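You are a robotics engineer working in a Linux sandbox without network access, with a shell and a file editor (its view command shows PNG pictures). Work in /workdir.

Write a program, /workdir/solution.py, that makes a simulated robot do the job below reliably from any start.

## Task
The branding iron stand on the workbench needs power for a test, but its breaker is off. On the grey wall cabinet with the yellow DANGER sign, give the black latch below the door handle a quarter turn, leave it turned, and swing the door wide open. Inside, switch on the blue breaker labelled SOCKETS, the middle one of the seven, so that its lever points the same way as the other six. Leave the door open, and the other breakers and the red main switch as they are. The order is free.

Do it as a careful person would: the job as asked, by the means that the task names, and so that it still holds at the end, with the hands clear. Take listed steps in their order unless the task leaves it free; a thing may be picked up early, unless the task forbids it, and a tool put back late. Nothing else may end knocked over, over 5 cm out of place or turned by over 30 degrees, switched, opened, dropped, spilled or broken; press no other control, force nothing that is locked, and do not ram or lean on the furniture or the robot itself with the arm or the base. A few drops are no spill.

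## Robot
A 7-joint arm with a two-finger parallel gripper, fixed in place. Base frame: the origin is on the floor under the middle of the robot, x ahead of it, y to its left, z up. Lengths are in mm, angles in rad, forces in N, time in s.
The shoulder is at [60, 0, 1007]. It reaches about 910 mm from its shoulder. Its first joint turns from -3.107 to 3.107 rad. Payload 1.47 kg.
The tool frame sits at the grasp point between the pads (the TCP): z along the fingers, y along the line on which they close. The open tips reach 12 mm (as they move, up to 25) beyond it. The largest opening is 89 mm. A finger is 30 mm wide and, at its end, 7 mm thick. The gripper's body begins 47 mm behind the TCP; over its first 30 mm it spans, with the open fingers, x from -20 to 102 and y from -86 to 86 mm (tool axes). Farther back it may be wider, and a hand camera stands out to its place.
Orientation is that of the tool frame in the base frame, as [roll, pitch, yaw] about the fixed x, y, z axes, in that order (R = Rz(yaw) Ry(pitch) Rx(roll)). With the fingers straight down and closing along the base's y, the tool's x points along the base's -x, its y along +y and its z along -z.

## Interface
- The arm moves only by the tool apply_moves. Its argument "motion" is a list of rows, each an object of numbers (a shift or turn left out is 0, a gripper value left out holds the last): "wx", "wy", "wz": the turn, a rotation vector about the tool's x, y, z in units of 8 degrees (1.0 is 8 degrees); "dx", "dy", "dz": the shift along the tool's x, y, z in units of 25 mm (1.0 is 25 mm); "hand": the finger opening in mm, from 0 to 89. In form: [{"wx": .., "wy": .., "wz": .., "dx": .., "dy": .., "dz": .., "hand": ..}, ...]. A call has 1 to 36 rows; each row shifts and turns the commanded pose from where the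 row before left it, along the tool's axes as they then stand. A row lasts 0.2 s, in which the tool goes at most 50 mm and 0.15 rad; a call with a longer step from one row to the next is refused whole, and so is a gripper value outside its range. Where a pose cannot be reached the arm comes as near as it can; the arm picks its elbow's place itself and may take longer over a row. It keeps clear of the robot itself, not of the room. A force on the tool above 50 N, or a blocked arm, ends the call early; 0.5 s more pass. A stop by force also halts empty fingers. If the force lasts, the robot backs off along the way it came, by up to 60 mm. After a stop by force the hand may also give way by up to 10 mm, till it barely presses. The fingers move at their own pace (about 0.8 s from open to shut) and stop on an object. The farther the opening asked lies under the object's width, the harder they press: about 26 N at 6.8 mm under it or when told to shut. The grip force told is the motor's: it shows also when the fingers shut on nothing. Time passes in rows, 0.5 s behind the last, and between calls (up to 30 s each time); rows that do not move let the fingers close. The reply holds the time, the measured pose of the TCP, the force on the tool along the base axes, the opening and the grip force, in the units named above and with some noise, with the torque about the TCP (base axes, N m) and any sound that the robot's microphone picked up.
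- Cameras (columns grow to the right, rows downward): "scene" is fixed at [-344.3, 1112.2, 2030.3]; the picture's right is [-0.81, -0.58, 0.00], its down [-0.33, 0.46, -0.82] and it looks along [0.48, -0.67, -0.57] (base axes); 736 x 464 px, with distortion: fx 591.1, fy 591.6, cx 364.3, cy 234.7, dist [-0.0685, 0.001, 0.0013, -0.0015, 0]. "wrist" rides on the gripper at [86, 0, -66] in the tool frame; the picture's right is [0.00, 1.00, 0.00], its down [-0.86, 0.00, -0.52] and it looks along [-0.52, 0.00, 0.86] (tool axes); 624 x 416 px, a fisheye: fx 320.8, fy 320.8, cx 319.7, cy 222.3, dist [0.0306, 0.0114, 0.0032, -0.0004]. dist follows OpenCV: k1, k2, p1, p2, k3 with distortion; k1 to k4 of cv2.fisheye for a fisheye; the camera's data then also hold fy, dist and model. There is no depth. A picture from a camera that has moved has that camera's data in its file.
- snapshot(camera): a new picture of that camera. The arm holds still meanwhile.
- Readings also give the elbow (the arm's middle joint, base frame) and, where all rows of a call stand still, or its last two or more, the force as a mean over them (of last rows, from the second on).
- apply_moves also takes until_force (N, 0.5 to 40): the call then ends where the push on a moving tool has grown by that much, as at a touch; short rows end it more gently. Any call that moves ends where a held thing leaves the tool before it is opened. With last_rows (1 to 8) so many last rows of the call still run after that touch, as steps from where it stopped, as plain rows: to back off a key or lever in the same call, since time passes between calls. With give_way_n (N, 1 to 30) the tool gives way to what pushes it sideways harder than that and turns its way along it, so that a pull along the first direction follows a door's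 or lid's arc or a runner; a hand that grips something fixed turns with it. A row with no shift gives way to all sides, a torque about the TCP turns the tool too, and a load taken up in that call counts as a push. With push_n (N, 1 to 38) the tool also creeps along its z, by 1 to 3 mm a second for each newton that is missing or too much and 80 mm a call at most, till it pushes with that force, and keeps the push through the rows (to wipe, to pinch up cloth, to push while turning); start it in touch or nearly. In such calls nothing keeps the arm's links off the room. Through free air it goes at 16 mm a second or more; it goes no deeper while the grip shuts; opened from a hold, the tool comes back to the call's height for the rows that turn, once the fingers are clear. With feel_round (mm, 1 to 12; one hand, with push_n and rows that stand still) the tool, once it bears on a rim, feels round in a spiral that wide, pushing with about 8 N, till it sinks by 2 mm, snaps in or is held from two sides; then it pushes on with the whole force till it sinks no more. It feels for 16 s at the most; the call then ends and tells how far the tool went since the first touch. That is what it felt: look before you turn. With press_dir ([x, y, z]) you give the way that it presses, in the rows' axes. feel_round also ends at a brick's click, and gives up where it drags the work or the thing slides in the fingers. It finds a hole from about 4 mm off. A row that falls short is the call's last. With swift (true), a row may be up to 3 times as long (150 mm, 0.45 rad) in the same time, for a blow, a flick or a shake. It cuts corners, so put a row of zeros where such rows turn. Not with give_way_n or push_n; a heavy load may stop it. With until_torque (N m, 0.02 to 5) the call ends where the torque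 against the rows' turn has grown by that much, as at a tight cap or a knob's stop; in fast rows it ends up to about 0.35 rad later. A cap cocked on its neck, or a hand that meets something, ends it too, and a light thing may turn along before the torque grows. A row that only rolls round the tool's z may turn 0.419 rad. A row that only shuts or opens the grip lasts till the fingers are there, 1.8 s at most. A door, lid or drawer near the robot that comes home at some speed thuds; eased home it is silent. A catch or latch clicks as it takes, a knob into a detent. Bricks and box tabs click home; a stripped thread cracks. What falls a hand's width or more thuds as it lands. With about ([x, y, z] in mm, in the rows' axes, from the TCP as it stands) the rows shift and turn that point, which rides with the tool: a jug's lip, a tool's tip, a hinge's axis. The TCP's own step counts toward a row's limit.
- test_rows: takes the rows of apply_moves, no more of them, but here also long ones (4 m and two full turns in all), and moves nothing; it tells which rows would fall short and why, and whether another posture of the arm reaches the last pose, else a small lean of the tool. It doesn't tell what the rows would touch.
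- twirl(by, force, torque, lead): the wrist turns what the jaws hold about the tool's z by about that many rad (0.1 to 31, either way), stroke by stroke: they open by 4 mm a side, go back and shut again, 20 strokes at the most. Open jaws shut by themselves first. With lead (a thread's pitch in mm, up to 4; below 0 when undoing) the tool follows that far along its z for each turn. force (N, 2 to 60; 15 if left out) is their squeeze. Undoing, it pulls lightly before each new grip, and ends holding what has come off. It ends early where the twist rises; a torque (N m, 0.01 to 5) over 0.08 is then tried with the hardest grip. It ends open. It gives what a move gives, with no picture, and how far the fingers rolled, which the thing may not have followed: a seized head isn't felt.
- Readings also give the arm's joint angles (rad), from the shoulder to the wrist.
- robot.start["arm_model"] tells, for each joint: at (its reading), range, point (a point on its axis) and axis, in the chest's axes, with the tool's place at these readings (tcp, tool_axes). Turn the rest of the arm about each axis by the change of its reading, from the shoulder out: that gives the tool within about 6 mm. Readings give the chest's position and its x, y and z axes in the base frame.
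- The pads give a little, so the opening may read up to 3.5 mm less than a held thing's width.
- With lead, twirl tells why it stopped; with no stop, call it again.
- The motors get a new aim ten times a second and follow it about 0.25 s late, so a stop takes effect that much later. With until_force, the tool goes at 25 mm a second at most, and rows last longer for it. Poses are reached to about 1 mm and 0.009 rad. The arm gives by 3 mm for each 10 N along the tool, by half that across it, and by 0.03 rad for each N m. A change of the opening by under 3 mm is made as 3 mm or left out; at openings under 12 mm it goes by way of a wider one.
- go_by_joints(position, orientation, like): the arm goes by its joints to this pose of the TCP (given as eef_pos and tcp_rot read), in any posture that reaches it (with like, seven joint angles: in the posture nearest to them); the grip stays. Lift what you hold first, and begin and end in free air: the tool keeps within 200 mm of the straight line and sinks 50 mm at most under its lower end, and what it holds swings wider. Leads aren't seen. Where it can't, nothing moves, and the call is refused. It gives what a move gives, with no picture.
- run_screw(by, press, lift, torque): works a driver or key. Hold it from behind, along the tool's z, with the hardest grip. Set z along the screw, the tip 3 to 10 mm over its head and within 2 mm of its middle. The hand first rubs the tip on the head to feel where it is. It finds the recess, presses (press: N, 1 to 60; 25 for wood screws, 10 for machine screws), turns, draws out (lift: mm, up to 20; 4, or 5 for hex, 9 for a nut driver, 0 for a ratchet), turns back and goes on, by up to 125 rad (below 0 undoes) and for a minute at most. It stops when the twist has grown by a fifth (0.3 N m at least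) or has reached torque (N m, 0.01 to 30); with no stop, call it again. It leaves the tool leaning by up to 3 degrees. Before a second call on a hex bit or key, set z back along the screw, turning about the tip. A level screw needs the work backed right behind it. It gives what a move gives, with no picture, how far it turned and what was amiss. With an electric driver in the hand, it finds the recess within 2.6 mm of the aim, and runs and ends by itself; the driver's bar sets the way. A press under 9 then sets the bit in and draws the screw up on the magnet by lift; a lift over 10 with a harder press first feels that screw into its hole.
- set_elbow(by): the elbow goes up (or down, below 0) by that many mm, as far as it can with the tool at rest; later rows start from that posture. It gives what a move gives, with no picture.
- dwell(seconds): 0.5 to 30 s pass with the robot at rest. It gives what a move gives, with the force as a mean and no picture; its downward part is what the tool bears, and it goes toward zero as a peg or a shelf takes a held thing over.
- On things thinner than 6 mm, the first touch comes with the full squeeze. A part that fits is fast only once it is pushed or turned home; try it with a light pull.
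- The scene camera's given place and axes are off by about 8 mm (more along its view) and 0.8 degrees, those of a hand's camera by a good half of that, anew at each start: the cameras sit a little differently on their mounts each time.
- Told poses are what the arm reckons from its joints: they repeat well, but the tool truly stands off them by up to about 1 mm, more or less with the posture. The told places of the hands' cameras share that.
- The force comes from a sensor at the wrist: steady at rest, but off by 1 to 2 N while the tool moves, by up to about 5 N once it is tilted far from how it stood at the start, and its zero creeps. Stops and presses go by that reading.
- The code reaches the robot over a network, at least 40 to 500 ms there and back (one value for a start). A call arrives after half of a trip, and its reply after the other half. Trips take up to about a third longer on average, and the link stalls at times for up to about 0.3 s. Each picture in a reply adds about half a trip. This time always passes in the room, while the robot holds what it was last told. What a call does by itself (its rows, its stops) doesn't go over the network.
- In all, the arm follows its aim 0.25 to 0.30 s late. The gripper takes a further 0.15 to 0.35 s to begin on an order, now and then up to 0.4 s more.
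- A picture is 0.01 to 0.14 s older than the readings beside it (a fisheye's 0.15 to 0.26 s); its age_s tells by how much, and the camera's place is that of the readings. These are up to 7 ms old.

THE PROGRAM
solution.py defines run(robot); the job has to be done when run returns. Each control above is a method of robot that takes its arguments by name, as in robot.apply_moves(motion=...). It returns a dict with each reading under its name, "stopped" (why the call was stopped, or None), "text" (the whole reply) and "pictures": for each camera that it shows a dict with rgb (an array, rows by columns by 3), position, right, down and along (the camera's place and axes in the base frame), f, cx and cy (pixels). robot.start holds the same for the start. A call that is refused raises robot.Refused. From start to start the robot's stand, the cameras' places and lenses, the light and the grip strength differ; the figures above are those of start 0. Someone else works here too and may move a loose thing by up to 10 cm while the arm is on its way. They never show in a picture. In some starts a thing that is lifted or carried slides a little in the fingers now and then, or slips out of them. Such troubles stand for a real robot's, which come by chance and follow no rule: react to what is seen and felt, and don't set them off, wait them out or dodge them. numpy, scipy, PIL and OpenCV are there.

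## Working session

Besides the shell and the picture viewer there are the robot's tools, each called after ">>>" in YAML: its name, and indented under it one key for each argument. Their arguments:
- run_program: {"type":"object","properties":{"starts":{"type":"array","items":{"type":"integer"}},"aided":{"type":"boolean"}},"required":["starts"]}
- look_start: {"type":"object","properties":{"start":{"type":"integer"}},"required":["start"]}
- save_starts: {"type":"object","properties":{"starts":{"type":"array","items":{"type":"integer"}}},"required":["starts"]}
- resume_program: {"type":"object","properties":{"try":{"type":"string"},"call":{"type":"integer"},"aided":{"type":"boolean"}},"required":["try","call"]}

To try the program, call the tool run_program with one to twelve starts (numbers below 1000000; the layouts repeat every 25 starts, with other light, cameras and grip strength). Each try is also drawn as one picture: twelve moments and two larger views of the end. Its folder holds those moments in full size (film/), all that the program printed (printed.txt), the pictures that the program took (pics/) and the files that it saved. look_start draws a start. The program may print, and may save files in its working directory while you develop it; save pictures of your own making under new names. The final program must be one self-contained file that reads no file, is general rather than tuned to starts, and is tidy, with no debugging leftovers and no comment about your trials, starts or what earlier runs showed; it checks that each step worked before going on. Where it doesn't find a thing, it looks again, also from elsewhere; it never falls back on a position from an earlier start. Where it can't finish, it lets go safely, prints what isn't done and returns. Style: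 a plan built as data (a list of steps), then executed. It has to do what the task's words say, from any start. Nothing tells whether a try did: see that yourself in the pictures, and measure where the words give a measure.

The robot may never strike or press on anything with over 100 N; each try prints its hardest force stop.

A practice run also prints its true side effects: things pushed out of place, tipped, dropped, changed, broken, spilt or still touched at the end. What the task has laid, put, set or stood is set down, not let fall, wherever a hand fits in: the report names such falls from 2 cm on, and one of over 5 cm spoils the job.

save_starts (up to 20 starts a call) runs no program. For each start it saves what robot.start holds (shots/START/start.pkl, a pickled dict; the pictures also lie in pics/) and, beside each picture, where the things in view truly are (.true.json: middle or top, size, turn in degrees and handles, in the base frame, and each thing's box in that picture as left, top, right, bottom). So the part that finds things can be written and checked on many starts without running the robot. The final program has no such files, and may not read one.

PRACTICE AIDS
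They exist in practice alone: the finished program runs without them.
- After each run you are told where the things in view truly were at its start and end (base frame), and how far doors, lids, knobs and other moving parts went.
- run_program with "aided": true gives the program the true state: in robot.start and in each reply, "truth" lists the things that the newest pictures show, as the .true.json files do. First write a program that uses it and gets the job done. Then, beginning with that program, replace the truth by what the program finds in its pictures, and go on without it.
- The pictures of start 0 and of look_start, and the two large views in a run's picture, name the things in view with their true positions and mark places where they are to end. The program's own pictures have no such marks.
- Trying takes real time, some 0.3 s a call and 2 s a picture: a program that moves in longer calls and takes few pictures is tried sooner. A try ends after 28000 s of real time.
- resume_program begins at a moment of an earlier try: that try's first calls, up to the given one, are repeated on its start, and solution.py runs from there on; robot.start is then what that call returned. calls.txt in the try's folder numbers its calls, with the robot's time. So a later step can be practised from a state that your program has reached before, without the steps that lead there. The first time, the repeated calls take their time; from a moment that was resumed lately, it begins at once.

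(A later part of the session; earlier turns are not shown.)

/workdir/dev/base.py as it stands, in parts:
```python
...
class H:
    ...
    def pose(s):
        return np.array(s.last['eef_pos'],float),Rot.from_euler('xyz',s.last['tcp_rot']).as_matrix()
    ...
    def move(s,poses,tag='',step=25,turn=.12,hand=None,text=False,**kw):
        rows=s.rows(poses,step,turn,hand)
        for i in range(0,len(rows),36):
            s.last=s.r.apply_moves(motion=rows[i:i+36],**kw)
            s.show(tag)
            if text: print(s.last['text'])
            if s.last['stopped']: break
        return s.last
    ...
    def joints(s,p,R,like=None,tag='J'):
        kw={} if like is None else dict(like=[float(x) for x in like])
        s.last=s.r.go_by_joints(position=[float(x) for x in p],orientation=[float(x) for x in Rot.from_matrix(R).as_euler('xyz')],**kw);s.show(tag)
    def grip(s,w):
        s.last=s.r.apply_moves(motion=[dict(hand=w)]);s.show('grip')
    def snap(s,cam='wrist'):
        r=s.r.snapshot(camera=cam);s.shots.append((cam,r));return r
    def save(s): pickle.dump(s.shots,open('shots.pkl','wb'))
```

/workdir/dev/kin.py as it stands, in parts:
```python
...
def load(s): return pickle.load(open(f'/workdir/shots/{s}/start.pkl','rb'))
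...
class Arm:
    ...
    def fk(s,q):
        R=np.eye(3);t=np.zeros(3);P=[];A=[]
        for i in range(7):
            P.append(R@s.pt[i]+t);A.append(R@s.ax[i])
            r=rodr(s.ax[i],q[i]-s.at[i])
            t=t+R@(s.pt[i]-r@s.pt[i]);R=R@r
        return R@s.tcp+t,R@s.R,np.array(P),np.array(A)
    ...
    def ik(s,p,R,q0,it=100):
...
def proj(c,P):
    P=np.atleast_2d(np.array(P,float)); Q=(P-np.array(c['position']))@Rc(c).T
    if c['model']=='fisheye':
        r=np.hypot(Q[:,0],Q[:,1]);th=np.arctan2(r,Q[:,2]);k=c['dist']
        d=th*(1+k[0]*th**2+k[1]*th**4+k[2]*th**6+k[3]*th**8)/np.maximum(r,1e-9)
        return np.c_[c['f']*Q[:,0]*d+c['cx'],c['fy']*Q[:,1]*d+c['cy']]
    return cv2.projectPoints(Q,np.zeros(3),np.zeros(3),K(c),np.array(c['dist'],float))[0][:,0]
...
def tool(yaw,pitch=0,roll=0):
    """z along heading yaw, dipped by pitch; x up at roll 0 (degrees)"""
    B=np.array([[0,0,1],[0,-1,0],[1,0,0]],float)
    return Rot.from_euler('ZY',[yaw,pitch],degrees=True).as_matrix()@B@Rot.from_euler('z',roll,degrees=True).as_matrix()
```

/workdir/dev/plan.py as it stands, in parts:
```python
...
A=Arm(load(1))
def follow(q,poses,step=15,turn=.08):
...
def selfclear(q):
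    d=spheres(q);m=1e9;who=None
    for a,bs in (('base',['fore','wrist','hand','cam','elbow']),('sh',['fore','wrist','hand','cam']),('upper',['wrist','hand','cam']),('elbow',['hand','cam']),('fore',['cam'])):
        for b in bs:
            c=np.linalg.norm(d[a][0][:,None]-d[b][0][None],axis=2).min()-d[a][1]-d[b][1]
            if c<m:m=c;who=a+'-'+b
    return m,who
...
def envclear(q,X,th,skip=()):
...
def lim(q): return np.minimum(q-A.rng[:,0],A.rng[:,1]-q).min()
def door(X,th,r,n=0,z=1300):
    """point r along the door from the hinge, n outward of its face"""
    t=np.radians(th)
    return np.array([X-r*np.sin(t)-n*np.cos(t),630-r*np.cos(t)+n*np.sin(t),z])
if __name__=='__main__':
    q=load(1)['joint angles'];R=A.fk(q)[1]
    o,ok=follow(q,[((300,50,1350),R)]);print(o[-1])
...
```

```bash
cd /workdir/dev; cat > t3.py <<'E'
from plan import *
rng=np.random.default_rng(0)
def sols(p,R,n=150):
    out=[]
    for _ in range(n):
        q=A.ik(np.array(p,float),R,rng.uniform(A.rng[:,0],A.rng[:,1]))
        if q is not None and all(np.abs(q-o).max()>.25 for o in out): out.append(q)
    return out
X=522
for roll in (0,180):
    print('roll',roll)
    res=[]
    for q in sols((X-120,105,1150),tool(0,0,roll)):
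        o,ok=follow(q,[((X-48,105,1150),tool(0,0,roll)),((X-48,105,1150),tool(0,0,roll-90)),((X-110,105,1150),tool(0,0,roll-90)),((X-110,105,1300),tool(0,0,roll)),((X-36,105,1300),tool(0,0,roll))])
        if not ok: continue
        sc=min((selfclear(x) for x in o[::2]),key=lambda t:t[0]);ec=min((envclear(x,X,0,('hand','cam')) for x in o[::2]),key=lambda t:t[0])
        res.append((min(lim(x) for x in o),sc,ec,q,o[-1],A.fk(q)[2][3]))
    for r in sorted(res,key=lambda r:-min(r[1][0],r[2][0],r[0]*200))[:12]: print('%.2f %.0f %s %.0f %s'%(r[0],*r[1],*r[2]),r[3],r[4],r[5])
E
python3 t3.py
```

```text
roll 0
0.20 54 sh-wrist 64 upper-bench [ 0.71 -1.21 -0.2   2.96 -1.98  0.7   1.85] [ 0.45 -0.78 -0.15  2.4  -1.82  0.35  1.72] [-127.1  -176.18 1157.62]
0.17 36 sh-wrist 64 elbow-mast [ 0.59 -0.63  0.37  2.96  1.16 -0.98 -0.57] [ 0.29 -0.57  0.33  2.38  1.33 -0.59 -1.08] [ -60.88  -58.01 1272.89]
0.14 71 sh-wrist 91 sh-bench [ 1.68 -0.67 -0.56  2.9   1.09 -1.52 -0.88] [ 1.58 -0.63 -0.53  2.31  1.2  -1.2  -1.39] [ 102.86 -142.75 1264.79]
0.14 35 sh-wrist 9 upper-bench [ 1.29 -1.45 -0.51  3.02 -2.08  1.23  1.58] [ 1.28 -1.03 -0.52  2.45 -1.96  0.96  1.47] [   4.92 -281.69 1086.78]
0.00 67 sh-wrist 64 sh-bench [-2.03  0.57  3.05  2.93  1.15 -1.24 -0.72] [-1.92  0.55  2.84  2.33  1.26 -1.01 -1.3 ] [  13.97 -104.78 1281.94]
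0.00 53 sh-wrist 48 sh-bench [-2.22  0.58 -3.05  2.94  1.16 -1.15 -0.67] [-2.66  0.54 -2.94  2.37  1.33 -0.68 -1.13] [ -13.92  -89.03 1281.4 ]
0.00 41 sh-wrist 96 sh-bench [-1.26  0.76  2.42  2.88  1.05 -1.66 -0.97] [-1.36  0.71  2.51  2.29  1.14 -1.32 -1.46] [ 146.57 -154.37 1246.49]
0.00 33 sh-wrist 32 fore-mast [-3.05  0.89 -2.38  3.03  1.02 -0.62 -0.26] [-2.94  0.59 -2.75  2.39  1.33 -0.54 -1.04] [-146.97   18.24 1220.3 ]
0.12 4 sh-wrist -12 upper-bench [-1.67  1.58  2.55  3.04 -2.15  1.42  1.48] [-1.63  1.16  2.57  2.47 -2.03  1.16  1.39] [  60.71 -295.1  1047.84]
0.12 53 sh-wrist -21 upper-mast [ 1.99  1.69 -2.59  2.95 -1.16 -1.07  1.89] [ 1.57  1.32 -2.62  2.31 -1.2  -1.2   2.08] [ -36.9   281.16 1016.93]
0.11 28 sh-wrist -28 upper-bench [ 1.56 -1.65 -0.63  3.05 -2.2   1.51  1.42] [ 1.61 -1.23 -0.59  2.48 -2.07  1.26  1.34] [  87.81 -295.93 1026.7 ]
0.13 26 sh-wrist -44 upper-mast [-1.04 -1.63  0.55  2.97 -1.16 -0.96  1.83] [-1.5  -1.28  0.53  2.32 -1.22 -1.13  2.05] [ -66.33  268.02 1034.4 ]
roll 180
0.16 32 sh-wrist 56 fore-mast [ 0.55 -0.64  0.41  2.97  1.16 -0.96  2.59] [ 0.22 -0.59  0.38  2.39  1.33 -0.55  2.1 ] [ -67.02  -53.38 1270.99]
0.14 36 sh-wrist 12 upper-bench [ 1.26 -1.43 -0.49  3.02 -2.07  1.2  -1.54] [ 1.24 -1.01 -0.51  2.45 -1.95  0.93 -1.65] [  -4.23 -278.03 1092.56]
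0.02 57 sh-wrist 76 sh-bench [-1.79  0.59  2.85  2.92  1.13 -1.35  2.36] [-1.89  0.55  2.81  2.33  1.26 -1.02  1.84] [  49.   -121.85 1278.51]
0.00 73 sh-wrist 76 sh-bench [ 1.89 -0.76 -0.72  2.88  1.05 -1.66  2.17] [ 1.79 -0.71 -0.63  2.29  1.14 -1.32  1.68] [ 146.56 -154.33 1246.5 ]
0.00 37 sh-wrist 44 fore-mast [-2.98  0.83 -2.42  3.02  1.07 -0.69  2.81] [-2.93  0.59 -2.75  2.39  1.33 -0.54  2.1 ] [-133.28    3.98 1233.49]
0.00 40 sh-wrist 96 sh-bench [-1.26  0.76  2.42  2.88  1.05 -1.66  2.17] [-1.36  0.71  2.51  2.29  1.14 -1.32  1.68] [ 146.55 -154.31 1246.54]
0.00 53 sh-wrist 48 sh-bench [-2.23  0.57 -3.05  2.94  1.16 -1.15  2.47] [-2.66  0.54 -2.94  2.37  1.33 -0.68  2.01] [ -13.88  -88.94 1281.44]
0.00 38 sh-wrist 22 upper-mast [-1.34 -1.79  0.53  2.93 -1.15 -1.25 -1.14] [-1.69 -1.38  0.5   2.29 -1.15 -1.3  -1.  ] [ 18.55 293.91 986.63]
0.15 50 sh-wrist -39 upper-mast [ 2.08  1.64 -2.59  2.96 -1.16 -0.99 -1.3 ] [ 1.62  1.29 -2.61  2.32 -1.22 -1.14 -1.09] [ -59.77  271.4  1030.31]
0.00 64 sh-wrist -56 elbow-mast [-0.25 -1.22  0.64  2.7  -3.05 -0.02  0.51] [-0.34 -0.77  0.34  2.19 -2.4  -0.13 -0.5 ] [-185.49   95.11 1146.03]
0.00 92 sh-wrist -56 elbow-mast [ 2.89  1.22 -2.5   2.7  -3.05 -0.02  0.51] [ 2.8   0.77 -2.81  2.19 -2.4  -0.13 -0.5 ] [-185.49   95.11 1146.04]
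0.09 6 sh-fore -56 fore-mast [ 0.28 -0.75  0.63  3.    1.12 -0.78  2.72] [-0.04 -0.67  0.54  2.43  1.25 -0.39  2.26] [-111.75  -16.62 1249.68]
```

```bash
cd /workdir/dev; cat >> plan.py <<'E'
def report(o,X,th=0,skip=(),tag=''):
    ths=np.broadcast_to(th,len(o)) if np.ndim(th)==0 else np.interp(np.linspace(0,1,len(o)),np.linspace(0,1,len(th)),th)
    sc=min((selfclear(x) for x in o),key=lambda t:t[0]);ec=min((envclear(x,X,t,skip) for x,t in zip(o,ths)),key=lambda t:t[0])
    l=min(lim(x) for x in o)
    if tag is not None: print('%-8s lim %.2f self %.0f %s env %.0f %s'%(tag,l,*sc,*ec),o[-1],A.fk(o[-1])[2][3])
    return min(l*250,sc[0],ec[0])
def jpath(a,b,n=30): return list(np.linspace(a,b,n))
E
cat > t4.py <<'E'
from plan import *
for like in ([1.1,-.55,-.1,2.4,1.25,-.9,-1.2],[.7,-.9,-.2,2.4,-1.9,.6,1.8]):
  for s,X in ((1,522),(2,572),(0,622)):
    print('X',X)
    q0=np.array(load(s)['joint angles'])
    q=A.ik(np.array([330,100,1330.]),tool(0),like)
    o=jpath(q0,q);report(o,X,tag='joints');print('   tcp max',np.array([A.fk(x)[0] for x in o]).max(0),np.array([A.fk(x)[0] for x in o]).min(0))
    o,ok=follow(q,[((X-110,105,1150),tool(0,0,0)),((X-48,105,1150),tool(0,0,0)),((X-48,105,1150),tool(0,0,-90)),((X-110,105,1150),tool(0,0,-90))]);report(o,X,0,('hand','cam'),'latch%d'%ok)
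    o,ok=follow(o[-1],[((X-110,105,1300),tool(0,0,0)),((X-36,105,1300),tool(0,0,0))]);report(o,X,0,('hand','cam'),'handle%d'%ok)
    ths=np.arange(2,21,2)
    o,ok=follow(o[-1],[(door(X,t,524,36),tool(t)) for t in ths]);report(o,X,ths,('hand','cam'),'pull%d'%ok)
    o,ok=follow(o[-1],[(door(X,20,524,36)-tool(20)[:,2]*60,tool(20))]);report(o,X,20,('hand','cam'),'off%d'%ok)
    o,ok=follow(o[-1],[(door(X,20,640,60),tool(50)),(door(X,20,640,-60),tool(90)),(door(X,20,500,-60),tool(90))]);report(o,X,20,(),'round%d'%ok)
    ths=np.arange(20,106,3)
    o,ok=follow(o[-1],[(door(X,t,500,-40),tool(90)) for t in ths]);report(o,X,ths,('hand','cam'),'push%d'%ok)
E
python3 t4.py
```

```text
X 522
joints   lim 0.32 self 77 fore-cam env 79 wrist-head [ 1.1  -0.79  0.17  2.34  1.69 -1.22 -1.58] [ -25.95 -147.89 1250.81]
   tcp max [ 368.23  320.31 1481.35] [ 324.94   33.59 1229.98]
latch1   lim 0.22 self 64 sh-wrist env 82 sh-mast [ 0.73 -0.57  0.21  2.94  1.11 -1.06 -2.16] [ -32.13  -67.45 1282.01]
handle1  lim 0.22 self 64 sh-wrist env 82 sh-mast [ 0.84 -0.52 -0.04  2.35  1.3  -0.84 -1.21] [  -5.04  -75.49 1287.6 ]
pull1    lim 0.66 self 122 fore-cam env 70 wrist-mast [ 1.1  -0.98  0.22  2.49  1.8  -0.88 -1.63] [ -48.99 -186.58 1212.01]
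off1     lim 0.63 self 113 fore-cam env 24 wrist-mast [ 1.17 -1.08  0.33  2.47  1.95 -1.03 -1.75] [ -47.99 -209.96 1188.62]
round0   lim 0.04 self 91 fore-cam env -36 upper-bench [ 2.18 -1.68 -0.09  1.93  2.26 -1.35 -3.01] [ 234.82 -240.35 1025.82]
push0    lim 0.00 self 91 fore-cam env -36 upper-bench [ 2.27 -1.67 -0.15  1.91  2.23 -1.31 -3.05] [ 258.07 -221.29 1028.78]
X 572
joints   lim 0.29 self 76 fore-cam env 79 wrist-head [ 1.1  -0.79  0.17  2.34  1.69 -1.22 -1.58] [ -25.95 -147.89 1250.81]
   tcp max [ 369.74  311.69 1482.99] [ 326.19   16.79 1229.72]
latch1   lim 0.31 self 94 sh-wrist env 82 sh-mast [ 0.77 -0.41 -0.02  2.85  0.88 -1.09 -2.09] [  11.82  -48.33 1296.82]
handle1  lim 0.31 self 94 sh-wrist env 83 sh-mast [ 0.95 -0.4  -0.23  2.26  1.17 -0.81 -1.15] [  30.89  -61.72 1296.82]
pull1    lim 0.65 self 126 fore-cam env 85 upper-bench [ 1.11 -0.92  0.08  2.5   1.62 -0.81 -1.55] [ -33.65 -178.95 1225.91]
off1     lim 0.65 self 118 fore-cam env 68 upper-bench [ 1.17 -1.05  0.19  2.5   1.81 -0.94 -1.7 ] [ -37.65 -206.54 1198.13]
round0   lim 0.07 self 98 fore-cam env -30 upper-bench [ 2.05 -1.66 -0.19  2.    2.2  -1.22 -2.99] [ 205.04 -258.88 1032.39]
push0    lim 0.01 self 98 fore-cam env -30 upper-bench [ 2.14 -1.65 -0.23  1.94  2.19 -1.21 -3.05] [ 229.59 -243.21 1034.82]
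X 622
joints   lim 0.44 self 74 fore-cam env -55 elbow-mast [ 1.1  -0.79  0.17  2.34  1.69 -1.22 -1.58] [ -25.95 -147.89 1250.81]
   tcp max [ 446.85  192.18 1503.14] [ 327.47    4.36 1229.28]
latch1   lim 0.42 self 104 fore-cam env 83 wrist-head [ 0.87 -0.27 -0.26  2.73  0.72 -1.08 -2.04] [  51.87  -30.56 1303.04]
handle1  lim 0.43 self 109 fore-cam env 85 sh-mast [ 1.07 -0.28 -0.44  2.15  1.07 -0.75 -1.08] [  62.89  -41.26 1301.84]
pull1    lim 0.67 self 130 fore-cam env 91 sh-mast [ 1.13 -0.84 -0.08  2.49  1.43 -0.74 -1.46] [ -14.81 -168.66 1240.8 ]
off1     lim 0.64 self 124 fore-cam env 75 upper-bench [ 1.16 -0.99  0.05  2.51  1.65 -0.84 -1.64] [ -28.54 -198.52 1210.65]
round0   lim 0.02 self 103 fore-cam env -21 upper-bench [ 1.98 -1.62 -0.3   1.97  2.17 -1.13 -3.04] [ 192.53 -264.33 1042.6 ]
push0    lim 0.02 self 103 fore-cam env -21 upper-bench [ 1.98 -1.62 -0.3   1.97  2.17 -1.13 -3.04] [ 192.53 -264.33 1042.6 ]
X 522
joints   lim 0.32 self 77 fore-cam env 47 upper-bench [ 0.69 -1.32  0.03  2.61 -1.23  0.75  1.16] [-150.54 -170.25 1131.18]
   tcp max [ 382.18  100.   1330.  ] [ 324.94    9.7  1229.14]
latch1   lim 0.24 self 67 sh-wrist env 47 upper-bench [ 0.13 -1.1   0.16  2.84 -2.18  0.25  0.77] [-177.64  -22.77 1185.02]
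handle1  lim 0.32 self 83 sh-wrist env 65 sh-mast [ 0.18 -0.76 -0.    2.37 -1.81  0.18  1.81] [-100.88  -29.22 1255.87]
pull1    lim 0.40 self 117 sh-wrist env 26 upper-bench [ 0.7  -1.42 -0.07  2.76 -1.05  0.39  0.94] [-153.78 -183.78 1103.25]
off1     lim 0.36 self 112 sh-wrist env -30 upper-bench [ 0.84 -1.66  0.04  2.8  -0.87  0.66  0.81] [-139.68 -219.49 1033.51]
round0   lim 0.01 self 108 sh-wrist env -103 elbow-bench [ 1.24 -2.02 -0.28  2.74 -0.75  0.86  0.26] [ -20.21 -275.38  926.49]
push1    lim 0.01 self 120 sh-wrist env -103 elbow-bench [-0.9  -0.31  2.32  1.7  -0.33 -0.39  0.53] [  13.08  120.66 1275.02]
X 572
joints   lim 0.29 self 76 fore-cam env 48 upper-bench [ 0.69 -1.32  0.03  2.61 -1.23  0.75  1.16] [-150.54 -170.25 1131.18]
   tcp max [ 383.15  100.   1330.06] [ 326.19   -1.69 1228.83]
latch1   lim 0.37 self 107 sh-wrist env 48 upper-bench [ 0.28 -0.85  0.04  2.74 -2.34  0.43  0.85] [-118.56  -48.68 1240.3 ]
handle1  lim 0.42 self 123 sh-fore env 72 sh-mast [ 0.58 -0.62 -0.28  2.27 -1.97  0.38  1.83] [ -39.77  -82.78 1275.09]
pull1    lim 0.48 self 136 sh-wrist env 67 upper-bench [ 0.65 -1.22 -0.2   2.68 -1.31  0.23  1.12] [-139.18 -163.51 1156.4 ]
off1     lim 0.38 self 113 sh-wrist env 7 upper-bench [ 0.79 -1.51 -0.12  2.77 -1.08  0.49  0.9 ] [-138.58 -210.55 1077.59]
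round1   lim 0.03 self 108 sh-wrist env -117 elbow-bench [ 2.05 -1.81 -0.77  2.06 -0.61  0.98 -0.5 ] [ 227.45 -244.1   974.4 ]
push1    lim 0.18 self 134 sh-wrist env -84 elbow-bench [ 1.32  0.24  0.27  1.72  0.01 -0.38 -0.07] [  76.52  118.73 1279.41]
X 622
joints   lim 0.55 self 74 fore-cam env -79 elbow-mast [ 0.69 -1.32  0.03  2.61 -1.23  0.75  1.16] [-150.54 -170.25 1131.18]
   tcp max [ 336.23  100.   1335.89] [ 266.01  -67.43 1229.28]
latch1   lim 0.46 self 128 sh-wrist env 55 upper-bench [ 0.42 -0.64 -0.11  2.62 -2.45  0.54  0.88] [ -59.56  -59.76 1273.09]
handle1  lim 0.54 self 152 fore-cam env 77 sh-mast [ 0.78 -0.48 -0.47  2.13 -2.07  0.4   1.88] [   9.77  -83.58 1288.35]
pull1    lim 0.62 self 152 fore-cam env 82 sh-mast [ 0.59 -1.   -0.27  2.54 -1.65  0.09  1.42] [-114.19 -133.08 1208.64]
off1     lim 0.45 self 126 sh-wrist env 57 upper-bench [ 0.69 -1.31 -0.24  2.71 -1.26  0.28  1.  ] [-139.95 -181.22 1133.16]
round1   lim 0.11 self 120 sh-wrist env -99 elbow-bench [ 2.11 -1.73 -0.81  1.89 -0.56  1.01 -0.61] [ 243.93 -233.91  995.25]
push1    lim 0.24 self 149 fore-cam env -70 elbow-bench [ 1.66  0.31 -0.44  1.57 -0.83 -0.46  0.91] [  70.35  134.85 1272.09]
```

```bash
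cd /workdir; cat > solution.py <<'E'
import sys
sys.path.insert(0,'/workdir/dev')
from base import *
from plan import door
def run(robot):
    h=H(robot)
    X=robot.start['truth'][0]['pivot'][0]
    def tr(): print('   ',[(t['name'][19:],t['now']) for t in h.last['truth']])
    h.joints((330,100,1330),tool(0),[1.1,-.79,.17,2.34,1.69,-1.22,-1.58]);print(h.last['text'])
    h.snap();h.snap('scene')
    h.move([((X-130,105,1200),tool(0))],'l0');h.snap()
    h.move([((X-100,105,1150),tool(0))],'l1',hand=40);h.snap()
    h.move([((X-48,105,1150),tool(0))],'l2',until_force=8,step=5);h.snap()
    h.grip(0);h.snap()
    p,R=h.pose()
    for a in range(15,91,15):
        h.move([(p,tool(0,0,-a))],'turn',turn=.08);print(h.last['text'].split('chest axes')[1][50:]);
    h.snap();h.snap('scene')
    h.grip(40)
    h.move([((X-110,105,1150),tool(0,0,-90))],'back');h.snap()
    h.move([((X-110,105,1300),tool(0,0,0))],'h0');h.snap()
    h.move([((X-38,106,1300),tool(0,0,0))],'h1',until_force=8,step=5);h.snap()
    h.grip(0);h.snap()
    for t in (1,2,4,8,12,16,20):
        h.move([(door(X,t,524,38),tool(0))],'pull%d'%t,step=8);print(h.last['text'].split('chest axes')[1][50:])
    h.snap();h.snap('scene')
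    h.grip(50)
    h.move([(door(X,20,524,38)-[50,0,0],tool(0))],'off');h.snap();h.snap('scene')
    h.save()
E
```

```text
(no output)
```

>>> run_program:
  starts: [1]
  aided: true

```text
start 1: the program crashed; ended at 0 s after 1 calls; force stops 0; side effects: none; picture: runs/005_start1/film.png
truly, at the start (base frame, mm): distribution board door latch middle [496.0, 98.0, 1150.0], turned to -0.0 degrees (shut 0.0, open 90.0); distribution board door middle [530.0, 349.0, 1300.0], turned to 0.0 degrees (shut 0.0, open 110.0); distribution board main switch middle [567.0, -10.0, 1305.0], turned to 90.0 degrees (shut 0.0, open 90.0)
truly, at the end (base frame, mm): distribution board door latch middle [496.0, 98.0, 1150.0], turned to -0.0 degrees (shut 0.0, open 90.0); distribution board door middle [530.0, 349.0, 1300.0], turned to 0.0 degrees (shut 0.0, open 110.0); distribution board main switch middle [567.0, -10.0, 1305.0], turned to 90.0 degrees (shut 0.0, open 90.0)
truly, parts that move: distribution board door latch turns from 0 (shut) to 90 (open) degrees: -0 at the start, -0 to -0 on the way, -0 at the end; distribution board door turns from 0 (shut) to 110 (open) degrees: 0 at the start, 0 to 0 on the way, 0 at the end; distribution board main switch turns from 0 (shut) to 90 (open) degrees: 90 at the start, 90 to 90 on the way, 90 at the end
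Traceback (most recent call last):
  File "solution.py", line 9, in run
    h.joints((330,100,1330),tool(0),[1.1,-.79,.17,2.34,1.69,-1.22,-1.58]);print(h.last['text'])
    ~~~~~~~~^^^^^^^^^^^^^^^^^^^^^^^^^^^^^^^^^^^^^^^^^^^^^^^^^^^^^^^^^^^^^
  File "/workdir/dev/base.py", line 38, in joints
    s.last=s.r.go_by_joints(position=[float(x) for x in p],orientation=[float(x) for x in Rot.from_matrix(R).as_euler('xyz')],**kw);s.show(tag)
           ~~~~~~~~~~~~~~~~^^^^^^^^^^^^^^^^^^^^^^^^^^^^^^^^^^^^^^^^^^^^^^^^^^^^^^^^^^^^^^^^^^^^^^^^^^^^^^^^^^^^^^^^^^^^^^^^^^^^^^^^
Refused: it found no way there; nothing moved
```

```bash
cd /workdir; cat >> dev/base.py <<'E'
    def goq(s,q,n=1,tag='Q'):
        from plan import A
        q0=np.array(s.last['joint angles'])
        for x in np.linspace(q0,q,n+1)[1:]:
            p,R,_,_=A.fk(x);s.joints(p,R,x,tag);print('    wanted',x)
import warnings; warnings.filterwarnings('ignore')
E
python3 - <<'E'
s=open('solution.py').read()
s=s.replace("h.joints((330,100,1330),tool(0),[1.1,-.79,.17,2.34,1.69,-1.22,-1.58])","h.goq([1.1,-.79,.17,2.34,1.69,-1.22,-1.58],3);h.move([((330,100,1330),tool(0))],'look')")
open('solution.py','w').write(s)
E
```

```text
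(no output)
```

>>> run_program:
  starts: [1]
  aided: true

```text
start 1: the program ran to its end; ended at 48 s after 44 calls; force stops 0; side effects: none; picture: runs/006_start1/film.png
truly, at the start (base frame, mm): distribution board door latch middle [496.0, 98.0, 1150.0], turned to -0.0 degrees (shut 0.0, open 90.0); distribution board door middle [530.0, 349.0, 1300.0], turned to 0.0 degrees (shut 0.0, open 110.0); distribution board main switch middle [567.0, -10.0, 1305.0], turned to 90.0 degrees (shut 0.0, open 90.0)
truly, at the end (base frame, mm): distribution board door latch middle [317.0, 145.0, 1157.0], turned to 86.0 degrees (shut 0.0, open 90.0); distribution board door middle [433.0, 364.0, 1300.0], turned to 20.1 degrees (shut 0.0, open 110.0); heat breaker middle [598.0, 140.0, 1303.0], turned to 30.0 degrees (shut -30.0, open 30.0); distribution board main switch middle [567.0, -10.0, 1305.0], turned to 90.0 degrees (shut 0.0, open 90.0)
truly, parts that move: distribution board door latch turns from 0 (shut) to 90 (open) degrees: -0 at the start, -0 to 86 on the way, 86 at the end; distribution board door turns from 0 (shut) to 110 (open) degrees: 0 at the start, 0 to 20.1 on the way, 20.1 at the end; distribution board main switch turns from 0 (shut) to 90 (open) degrees: 90 at the start, 90 to 90 on the way, 90 at the end; heat breaker turns from -30 (shut) to 30 (open) degrees: 30 at the start, 30 to 30 on the way, 30 at the end
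21, 1.525, -0.937, -1.356] el [-40.0, -103.8, 1266.9] F [0.7, -0.1, 0.3] T [0.0, 0.06, 0.05] w 39.7 0.1 stop None
h1 t 33.6 p [ 484.   106.3 1299.8] z [ 1. -0.  0.] x [-0.  0.  1.] q [0.799, -0.52, -0.009, 2.36, 1.306, -0.829, -1.203] el [-9.0, -72.1, 1286.9] F [0.4, 0.4, 0.2] T [-0.01, 0.04, -0.01] w 39.7 0.1 stop None
grip t 35.1 p [ 483.5  106.5 1299.9] z [ 1. -0.  0.] x [-0.  0.  1.] q [0.799, -0.52, -0.009, 2.36, 1.306, -0.831, -1.201] el [-9.0, -72.1, 1286.9] F [-0.2, 1.6, 0.5] T [-0.05, 0.17, -0.03] w 11.5 21.9 stop None
pull1 t 36.1 p [ 474.4  107.  1300. ] z [ 1.  0. -0.] x [0. 0. 1.] q [0.803, -0.546, 0.009, 2.368, 1.34, -0.833, -1.23] el [-15.0, -77.1, 1284.9] F [0.9, 3.8, 0.4] T [0.18, -0.12, -0.03] w 11.5 22.4 stop None
001, 1.0]]
pull2 t 37.1 p [ 466.6  107.9 1300. ] z [ 1. -0.  0.] x [-0. -0.  1.] q [0.803, -0.555, 0.03, 2.37, 1.37, -0.855, -1.246] el [-17.2, -78.1, 1284.2] F [0.3, 3.1, 1.1] T [0.01, 0.32, 0.0] w 11.5 21.7 stop None
001, 1.0]]
pull4 t 38.3 p [ 447.4  109.9 1300.1] z [ 1. -0.  0.] x [-0. -0.  1.] q [0.812, -0.592, 0.072, 2.388, 1.424, -0.887, -1.281] el [-25.0, -85.1, 1278.9] F [1.2, 4.0, 0.7] T [0.02, 0.07, -0.07] w 11.5 21.7 stop None
001, 1.0]]
pull8 t 39.9 p [ 411.   116.6 1300.1] z [ 1.  0. -0.] x [ 0. -0.  1.] q [0.86, -0.654, 0.133, 2.41, 1.522, -0.962, -1.342] el [-35.0, -99.1, 1270.9] F [1.2, 4.0, 1.4] T [0.05, 0.03, -0.06] w 11.5 21.9 stop None
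002, 1.0]]
pull12 t 41.5 p [ 376.3  124.9 1300. ] z [ 1. -0.  0.] x [-0.  0.  1.] q [0.885, -0.689, 0.216, 2.414, 1.613, -1.037, -1.381] el [-41.9, -106.1, 1266.1] F [1.4, 3.8, 1.1] T [0.06, 0.04, -0.11] w 11.5 22.3 stop None
001, 1.0]]
pull16 t 43.1 p [ 340.2  136.8 1299.9] z [ 1.  0. -0.] x [0. 0. 1.] q [0.908, -0.707, 0.309, 2.402, 1.7, -1.121, -1.407] el [-45.8, -109.9, 1261.9] F [0.9, 2.0, 0.3] T [0.03, 0.11, 0.0] w 11.5 21.7 stop None
001, 1.0]]
pull20 t 44.8 p [ 307.7  150.  1300. ] z [ 1. -0.  0.] x [-0.  0.  1.] q [0.944, -0.691, 0.389, 2.374, 1.765, -1.218, -1.414] el [-43.9, -109.0, 1264.0] F [-0.1, -0.9, 0.7] T [0.08, 0.14, -0.1] w 11.5 21.6 stop None
0]]
grip t 46.3 p [ 307.5  150.2 1300.4] z [ 1. -0. -0.] x [ 0. -0.  1.] q [0.944, -0.691, 0.389, 2.372, 1.765, -1.218, -1.414] el [-43.9, -109.0, 1264.0] F [0.4, 0.4, 0.6] T [0.0, 0.1, -0.02] w 50.4 0.1 stop None
off t 47.5 p [ 256.4  150.6 1300. ] z [1. 0. 0.] x [-0. -0.  1.] q [0.979, -0.724, 0.499, 2.351, 1.868, -1.328, -1.452] el [-50.0, -118.9, 1257.1] F [0.2, 0.3, 0.3] T [0.0, 0.04, 0.01] w 50.4 0.1 stop None
```

```bash
cd /workdir; cut -c1-260 runs/006_start1/printed.txt | grep -v '^chest\|^0\|^-' | head -40; ls runs/006_start1/pics | grep png | tr '\n' ' '
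cat > dev/mont.py <<'E'
import sys
from PIL import Image
out,cols,scale=sys.argv[1],int(sys.argv[2]),float(sys.argv[3])
ims=[Image.open(f).convert('RGB') for f in sys.argv[4:]]
ims=[i.resize((int(i.width*scale),int(i.height*scale)),Image.LANCZOS) for i in ims]
w=max(i.width for i in ims);h=max(i.height for i in ims)
W=Image.new('RGB',(w*cols,h*-(-len(ims)//cols)))
for k,i in enumerate(ims):W.paste(i,(k%cols*w,k//cols*h))
W.save(out)
E
python3 dev/mont.py pics/a.png 3 0.9 $(ls runs/006_start1/pics/*wrist.png | tail -n +2)
```

```text
Q t 2.0 p [ 348.   297.1 1376.8] z [ 0.33  0.82 -0.48] x [-0.95  0.28 -0.16] q [0.901, -0.66, -0.18, 1.941, 0.414, 0.897, -2.342] el [-19.0, -114.9, 1270.0] F [0.4, -0.5, -0.2] T [0.06, 0.01, 0.12] w 88.8 0.0 stop None
    wanted [ 0.88 -0.66 -0.17  1.94  0.43  0.9  -2.35]
Q t 3.9 p [ 358.3  272.6 1481. ] z [0.64 0.73 0.23] x [-0.67  0.4   0.63] q [0.998, -0.73, -0.012, 2.155, 0.991, -0.161, -1.901] el [-24.0, -131.9, 1259.9] F [0.9, -0.5, -0.2] T [-0.01, -0.03, 0.19] w 88.8 0.1 stop None
    wanted [ 0.99 -0.72  0.    2.14  1.06 -0.16 -1.96]
Q t 5.8 p [ 328.6   99.5 1332. ] z [1. 0. 0.] x [-0. -0.  1.] q [1.072, -0.794, 0.185, 2.339, 1.703, -1.203, -1.587] el [-31.1, -146.9, 1249.1] F [0.3, 0.3, 0.1] T [0.0, 0.03, 0.0] w 88.8 0.1 stop None
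    wanted [ 1.1  -0.79  0.17  2.34  1.69 -1.22 -1.58]
look t 6.6 p [ 330.2   99.6 1329.8] z [ 1. -0.  0.] x [-0. -0.  1.] q [1.068, -0.792, 0.183, 2.344, 1.702, -1.199, -1.58] el [-31.0, -145.9, 1249.9] F [0.2, 0.2, 0.6] T [0.0, 0.1, 0.01] w 88.8 0.2 stop None
time_s: 6.6
eef_pos: [330.2, 99.6, 1329.8]
tcp_rot: [-0.243, -1.569, -2.899]
force: [0.2, 0.2, 0.6]
ft_torque: [0.0, 0.1, 0.01]
grip_width: 88.8
grasp_force: 0.2
joint angles: [1.068, -0.792, 0.183, 2.344, 1.702, -1.199, -1.58]
elbow: [-31.0, -145.9, 1249.9]
joints allow a turn about the tool's z of: [5.76, -1.396]
l0 t 8.6 p [ 392.4  105.9 1199.6] z [ 1. -0.  0.] x [-0. -0.  1.] q [0.967, -0.689, 0.103, 2.805, 1.326, -1.098, -0.944] el [-26.9, -117.0, 1265.9] F [0.2, 0.4, 0.3] T [-0.01, 0.05, -0.01] w 88.8 0.1 stop None
l1 t 10.4 p [ 421.4  105.  1150.7] z [ 1. -0.  0.] x [-0. -0.  1.] q [0.93, -0.525, -0.01, 2.915, 1.061, -1.148, -0.641] el [0.1, -81.9, 1286.9] F [0.3, 0.2, 0.4] T [-0.01, 0.06, 0.0] w 40.0 0.1 stop None
l2 t 13.2 p [ 474.5  104.8 1149.2] z [ 1.  0. -0.] x [ 0. -0.  1.] q [0.85, -0.374, -0.136, 2.824, 0.833, -1.103, -0.524] el [27.1, -49.1, 1299.1] F [0.3, 0.1, 0.6] T [0.0, 0.09, 0.03] w 40.0 0.0 stop None
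grip t 14.7 p [ 474.4  105.7 1149.4] z [ 1.  0. -0.] x [0. 0. 1.] q [0.85, -0.374, -0.136, 2.824, 0.831, -1.103, -0.524] el [27.1, -49.1, 1299.1] F [0.6, 3.4, 0.7] T [-0.04, 0.07, 0.05] w 16.0 22.3 stop None
turn t 16.1 p [ 474.5  105.5 1149.9] z [ 1.  0. -0.] x [-0.    0.25  0.97] q [0.799, -0.374, -0.091, 2.826, 0.831, -1.089, -0.764] el [23.1, -44.8, 1299.0] F [-0.1, 3.9, 0.4] T [0.24, -0.04, -0.01] w 16.0 21.6 stop None
turn t 17.5 p [ 474.5  105.3 1149.9] z [1. 0. 0.] x [-0.    0.5   0.87] q [0.791, -0.372, -0.082, 2.826, 0.829, -1.087, -1.033] el [22.0, -44.1, 1299.0] F [-0.3, 0.8, 3.1] T [0.24, 0.12, 0.08] w 16.0 21.6 stop None
turn t 18.9 p [ 474.1  105.2 1150. ] z [ 1. -0.  0.] x [-0.    0.71  0.71] q [0.738, -0.372, -0.035, 2.827, 0.829, -1.077, -1.281] el [19.0, -40.0, 1298.9] F [0.3, 0.8, 3.9] T [0.22, 0.14, -0.04] w 16.0 21.7 stop None
turn t 20.4 p [ 474.3  105.1 1150.1] z [ 1. -0.  0.] x [-0.    0.87  0.5 ] q [0.688, -0.368, 0.009, 2.829, 0.82, -1.068, -1.522] el [15.9, -34.9, 1299.0] F [-2.6, -0.7, 4.8] T [0.24, -0.04, -0.16] w 16.0 22.2 stop None
2, -0.0001, 1.0]]
turn t 21.8 p [ 474.3  105.1 1150.3] z [ 1.   -0.    0.01] x [0.   0.97 0.26] q [0.635, -0.367, 0.058, 2.829, 0.822, -1.061, -1.77] el [12.9, -30.9, 1299.1] F [-1.9, -3.2, 6.8] T [0.18, 0.05, -0.14] w 16.0 21.9 stop None
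2, -0.0001, 1.0]]
turn t 23.1 p [ 474.6  104.8 1150.7] z [ 1.  0. -0.] x [-0.  1.  0.] q [0.62, -0.377, 0.068, 2.833, 0.819, -1.044, -2.032] el [10.1, -31.0, 1299.0] F [-1.8, -2.3, 7.7] T [0.23, -0.04, -0.18] w 16.0 21.6 stop None
2, -0.0001, 1.0]]
grip t 25.2 p [ 474.6  104.8 1150.7] z [ 1.  0. -0.] x [-0.  1.  0.] q [0.62, -0.377, 0.068, 2.834, 0.817, -1.045, -2.03] el [10.1, -31.0, 1299.0] F [0.2, 0.5, 0.3] T [0.0, 0.06, -0.03] w 39.7 0.1 stop None
back t 26.5 p [ 411.5  106.9 1146.6] z [ 1.    0.01 -0.01] x [-0.01  1.   -0.01] q [0.693, -0.574, 0.243, 2.948, 1.11, -1.031, -2.162] el [-38.0, -65.0, 1281.0] F [0.4, 0.2, 0.4] T [0.0, 0.08, 0.01] w 39.7 0.1 stop None
h0 t 30.0 p [ 413.   105.3 1299.7] z [ 1. -0. -0.] x [ 0.   -0.01  1.  ] q [0.848, -0.682, 0.117, 2.421, 1.525, -0.937, -1.356] el [-40.0, -103.8, 1266.9] F [0.7, -0.1, 0.3] T [0.0, 0.06, 0.05] w 39.7 0.1 stop None
h1 t 33.6 p [ 484.   106.3 1299.8] z [ 1. -0.  0.] x [-0.  0.  1.] q [0.799, -0.52, -0.009, 2.36, 1.306, -0.829, -1.203] el [-9.0, -72.1, 1286.9] F [0.4, 0.4, 0.2] T [-0.01, 0.04, -0.01] w 39.7 0.1 stop None
grip t 35.1 p [ 483.5  106.5 1299.9] z [ 1. -0.  0.] x [-0.  0.  1.] q [0.799, -0.52, -0.009, 2.36, 1.306, -0.831, -1.201] el [-9.0, -72.1, 1286.9] F [-0.2, 1.6, 0.5] T [-0.05, 0.17, -0.03] w 11.5 21.9 stop None
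pull1 t 36.1 p [ 474.4  107.  1300. ] z [ 1.  0. -0.] x [0. 0. 1.] q [0.803, -0.546, 0.009, 2.368, 1.34, -0.833, -1.23] el [-15.0, -77.1, 1284.9] F [0.9, 3.8, 0.4] T [0.18, -0.12, -0.03] w 11.5 22.4 stop None
pull2 t 37.1 p [ 466.6  107.9 1300. ] z [ 1. -0.  0.] x [-0. -0.  1.] q [0.803, -0.555, 0.03, 2.37, 1.37, -0.855, -1.246] el [-17.2, -78.1, 1284.2] F [0.3, 3.1, 1.1] T [0.01, 0.32, 0.0] w 11.5 21.7 stop None
pull4 t 38.3 p [ 447.4  109.9 1300.1] z [ 1. -0.  0.] x [-0. -0.  1.] q [0.812, -0.592, 0.072, 2.388, 1.424, -0.887, -1.281] el [-25.0, -85.1, 1278.9] F [1.2, 4.0, 0.7] T [0.02, 0.07, -0.07] w 11.5 21.7 stop None
pull8 t 39.9 p [ 411.   116.6 1300.1] z [ 1.  0. -0.] x [ 0. -0.  1.] q [0.86, -0.654, 0.133, 2.41, 1.522, -0.962, -1.342] el [-35.0, -99.1, 1270.9] F [1.2, 4.0, 1.4] T [0.05, 0.03, -0.06] w 11.5 21.9 stop None
pull12 t 41.5 p [ 376.3  124.9 1300. ] z [ 1. -0.  0.] x [-0.  0.  1.] q [0.885, -0.689, 0.216, 2.414, 1.613, -1.037, -1.381] el [-41.9, -106.1, 1266.1] F [1.4, 3.8, 1.1] T [0.06, 0.04, -0.11] w 11.5 22.3 stop None
000_scene.png 000_wrist.png 006_wrist.png 007_scene.png 009_wrist.png 011_wrist.png 014_wrist.png 016_wrist.png 024_wrist.png 025_scene.png 028_wrist.png 031_wrist.png 033_wrist.png 036_wrist.png 045_wrist.png 046_scene.png 049_wrist.png 050_scene.png 
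```

View /workdir/pics/a.png

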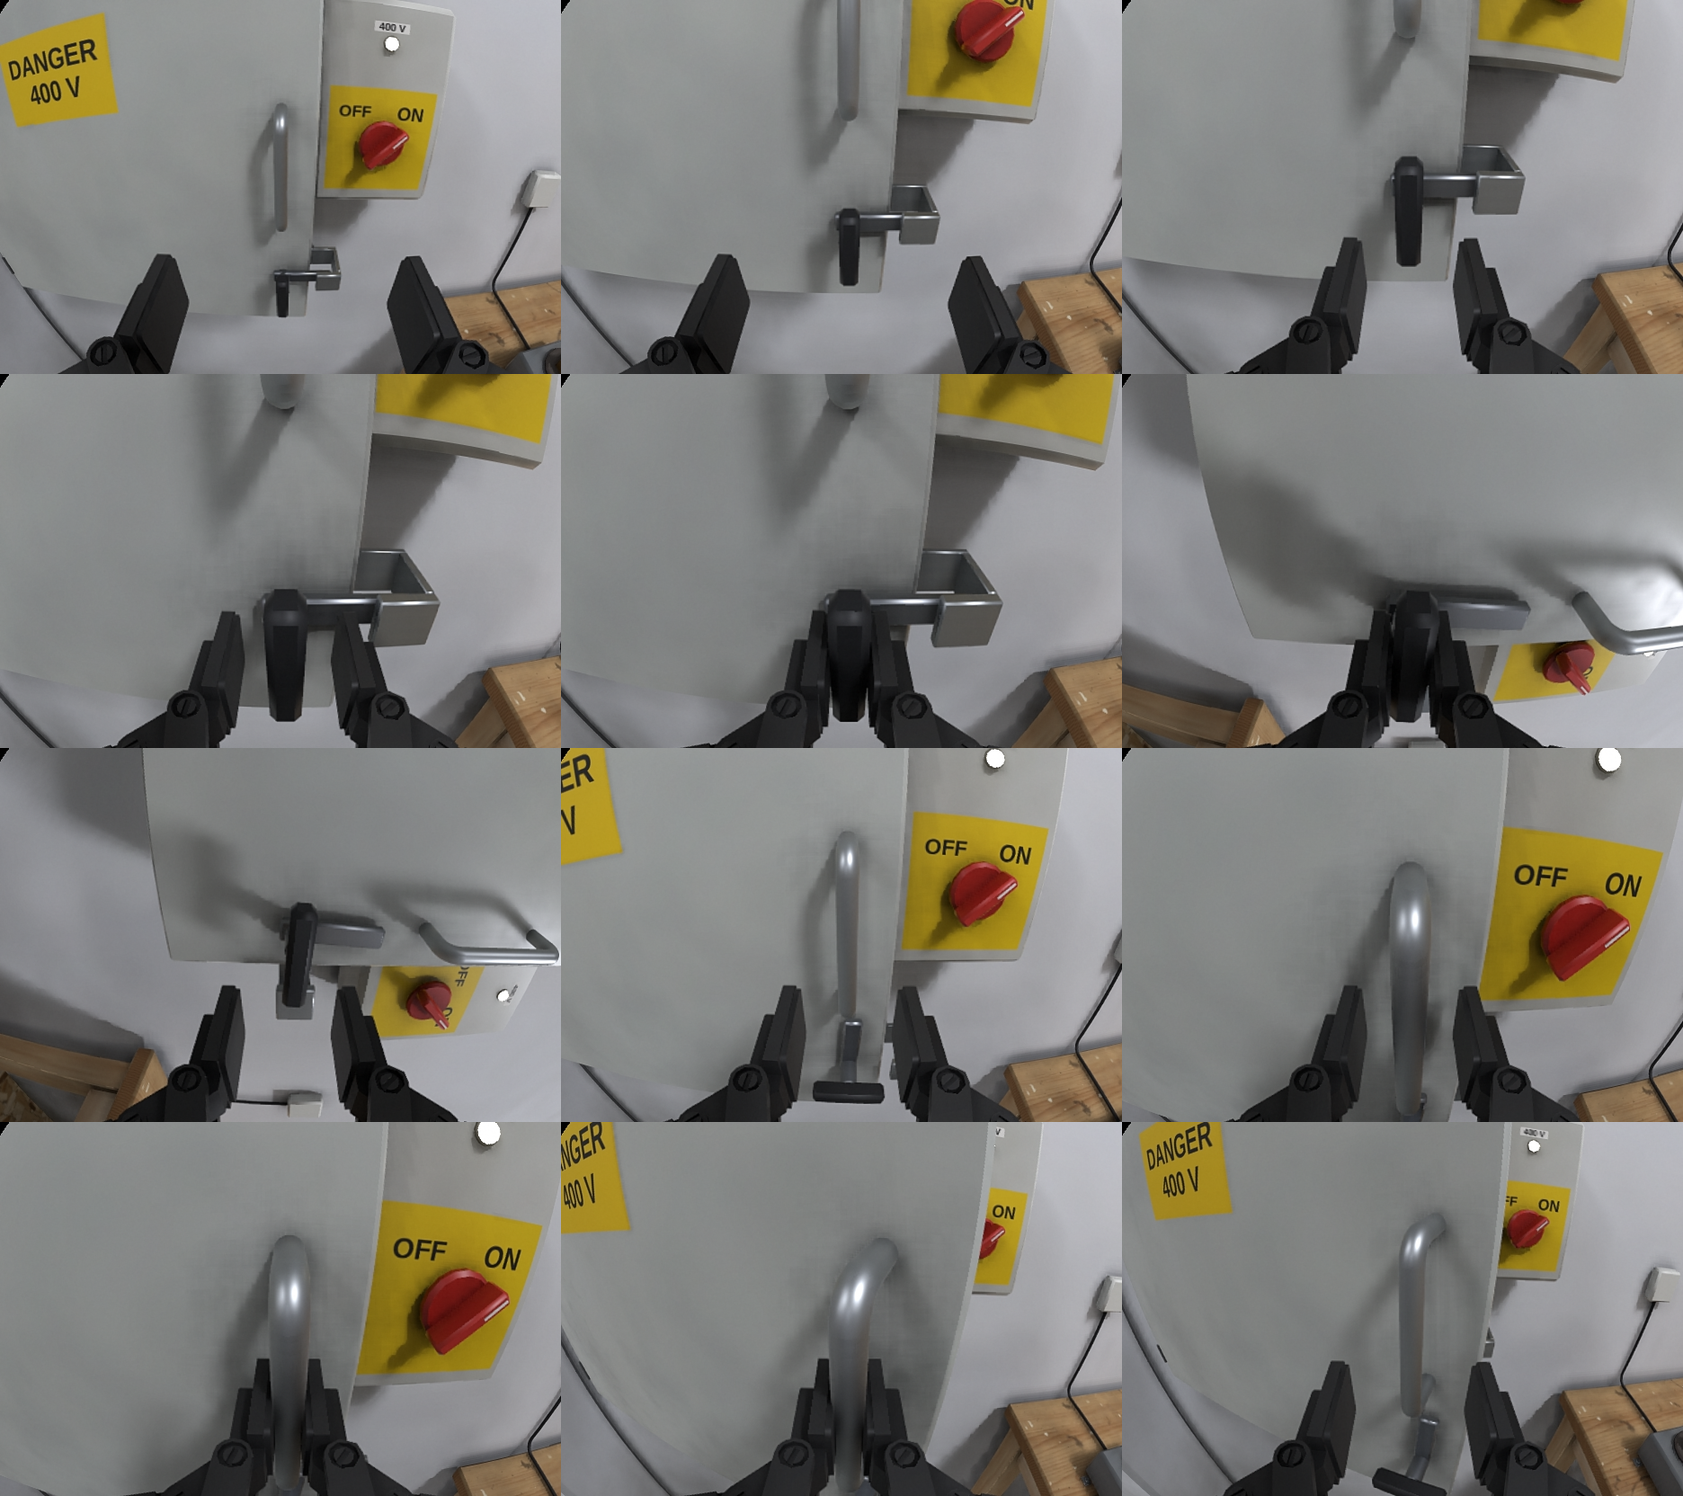

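```bash
cd /workdir; python3 - <<'E'
import sys; sys.path.insert(0,'/workdir/dev')
from kin import *
from PIL import Image, ImageDraw
# top-down rectification of the mounting plate
W=Image.new('RGB',(250*7,250*4))
g=np.arange(250)*2.4
for s in range(25):
    c=load(s)['pictures']['scene']
    xx,yy=np.meshgrid(300-g,-200+g)
    uv=proj(c,np.c_[xx.ravel(),yy.ravel(),np.full(xx.size,745)]).reshape(250,250,2).astype('f4')
    im=cv2.remap(c['rgb'],uv[...,0],uv[...,1],cv2.INTER_LINEAR)
    im=Image.fromarray((255*(im/255)**.6).astype('u1'));d=ImageDraw.Draw(im)
    for x,y,col in((60,0,'blue'),(-100,200,'red')):
        u,v=(300-x)/2.4,(y+200)/2.4;d.ellipse([u-2,v-2,u+2,v+2],fill=col)
    d.text((3,3),str(s),fill='yellow')
    W.paste(im,(s%7*250,s//7*250))
W.save('/workdir/pics/mast.png')
E
```

```text
(no output)
```

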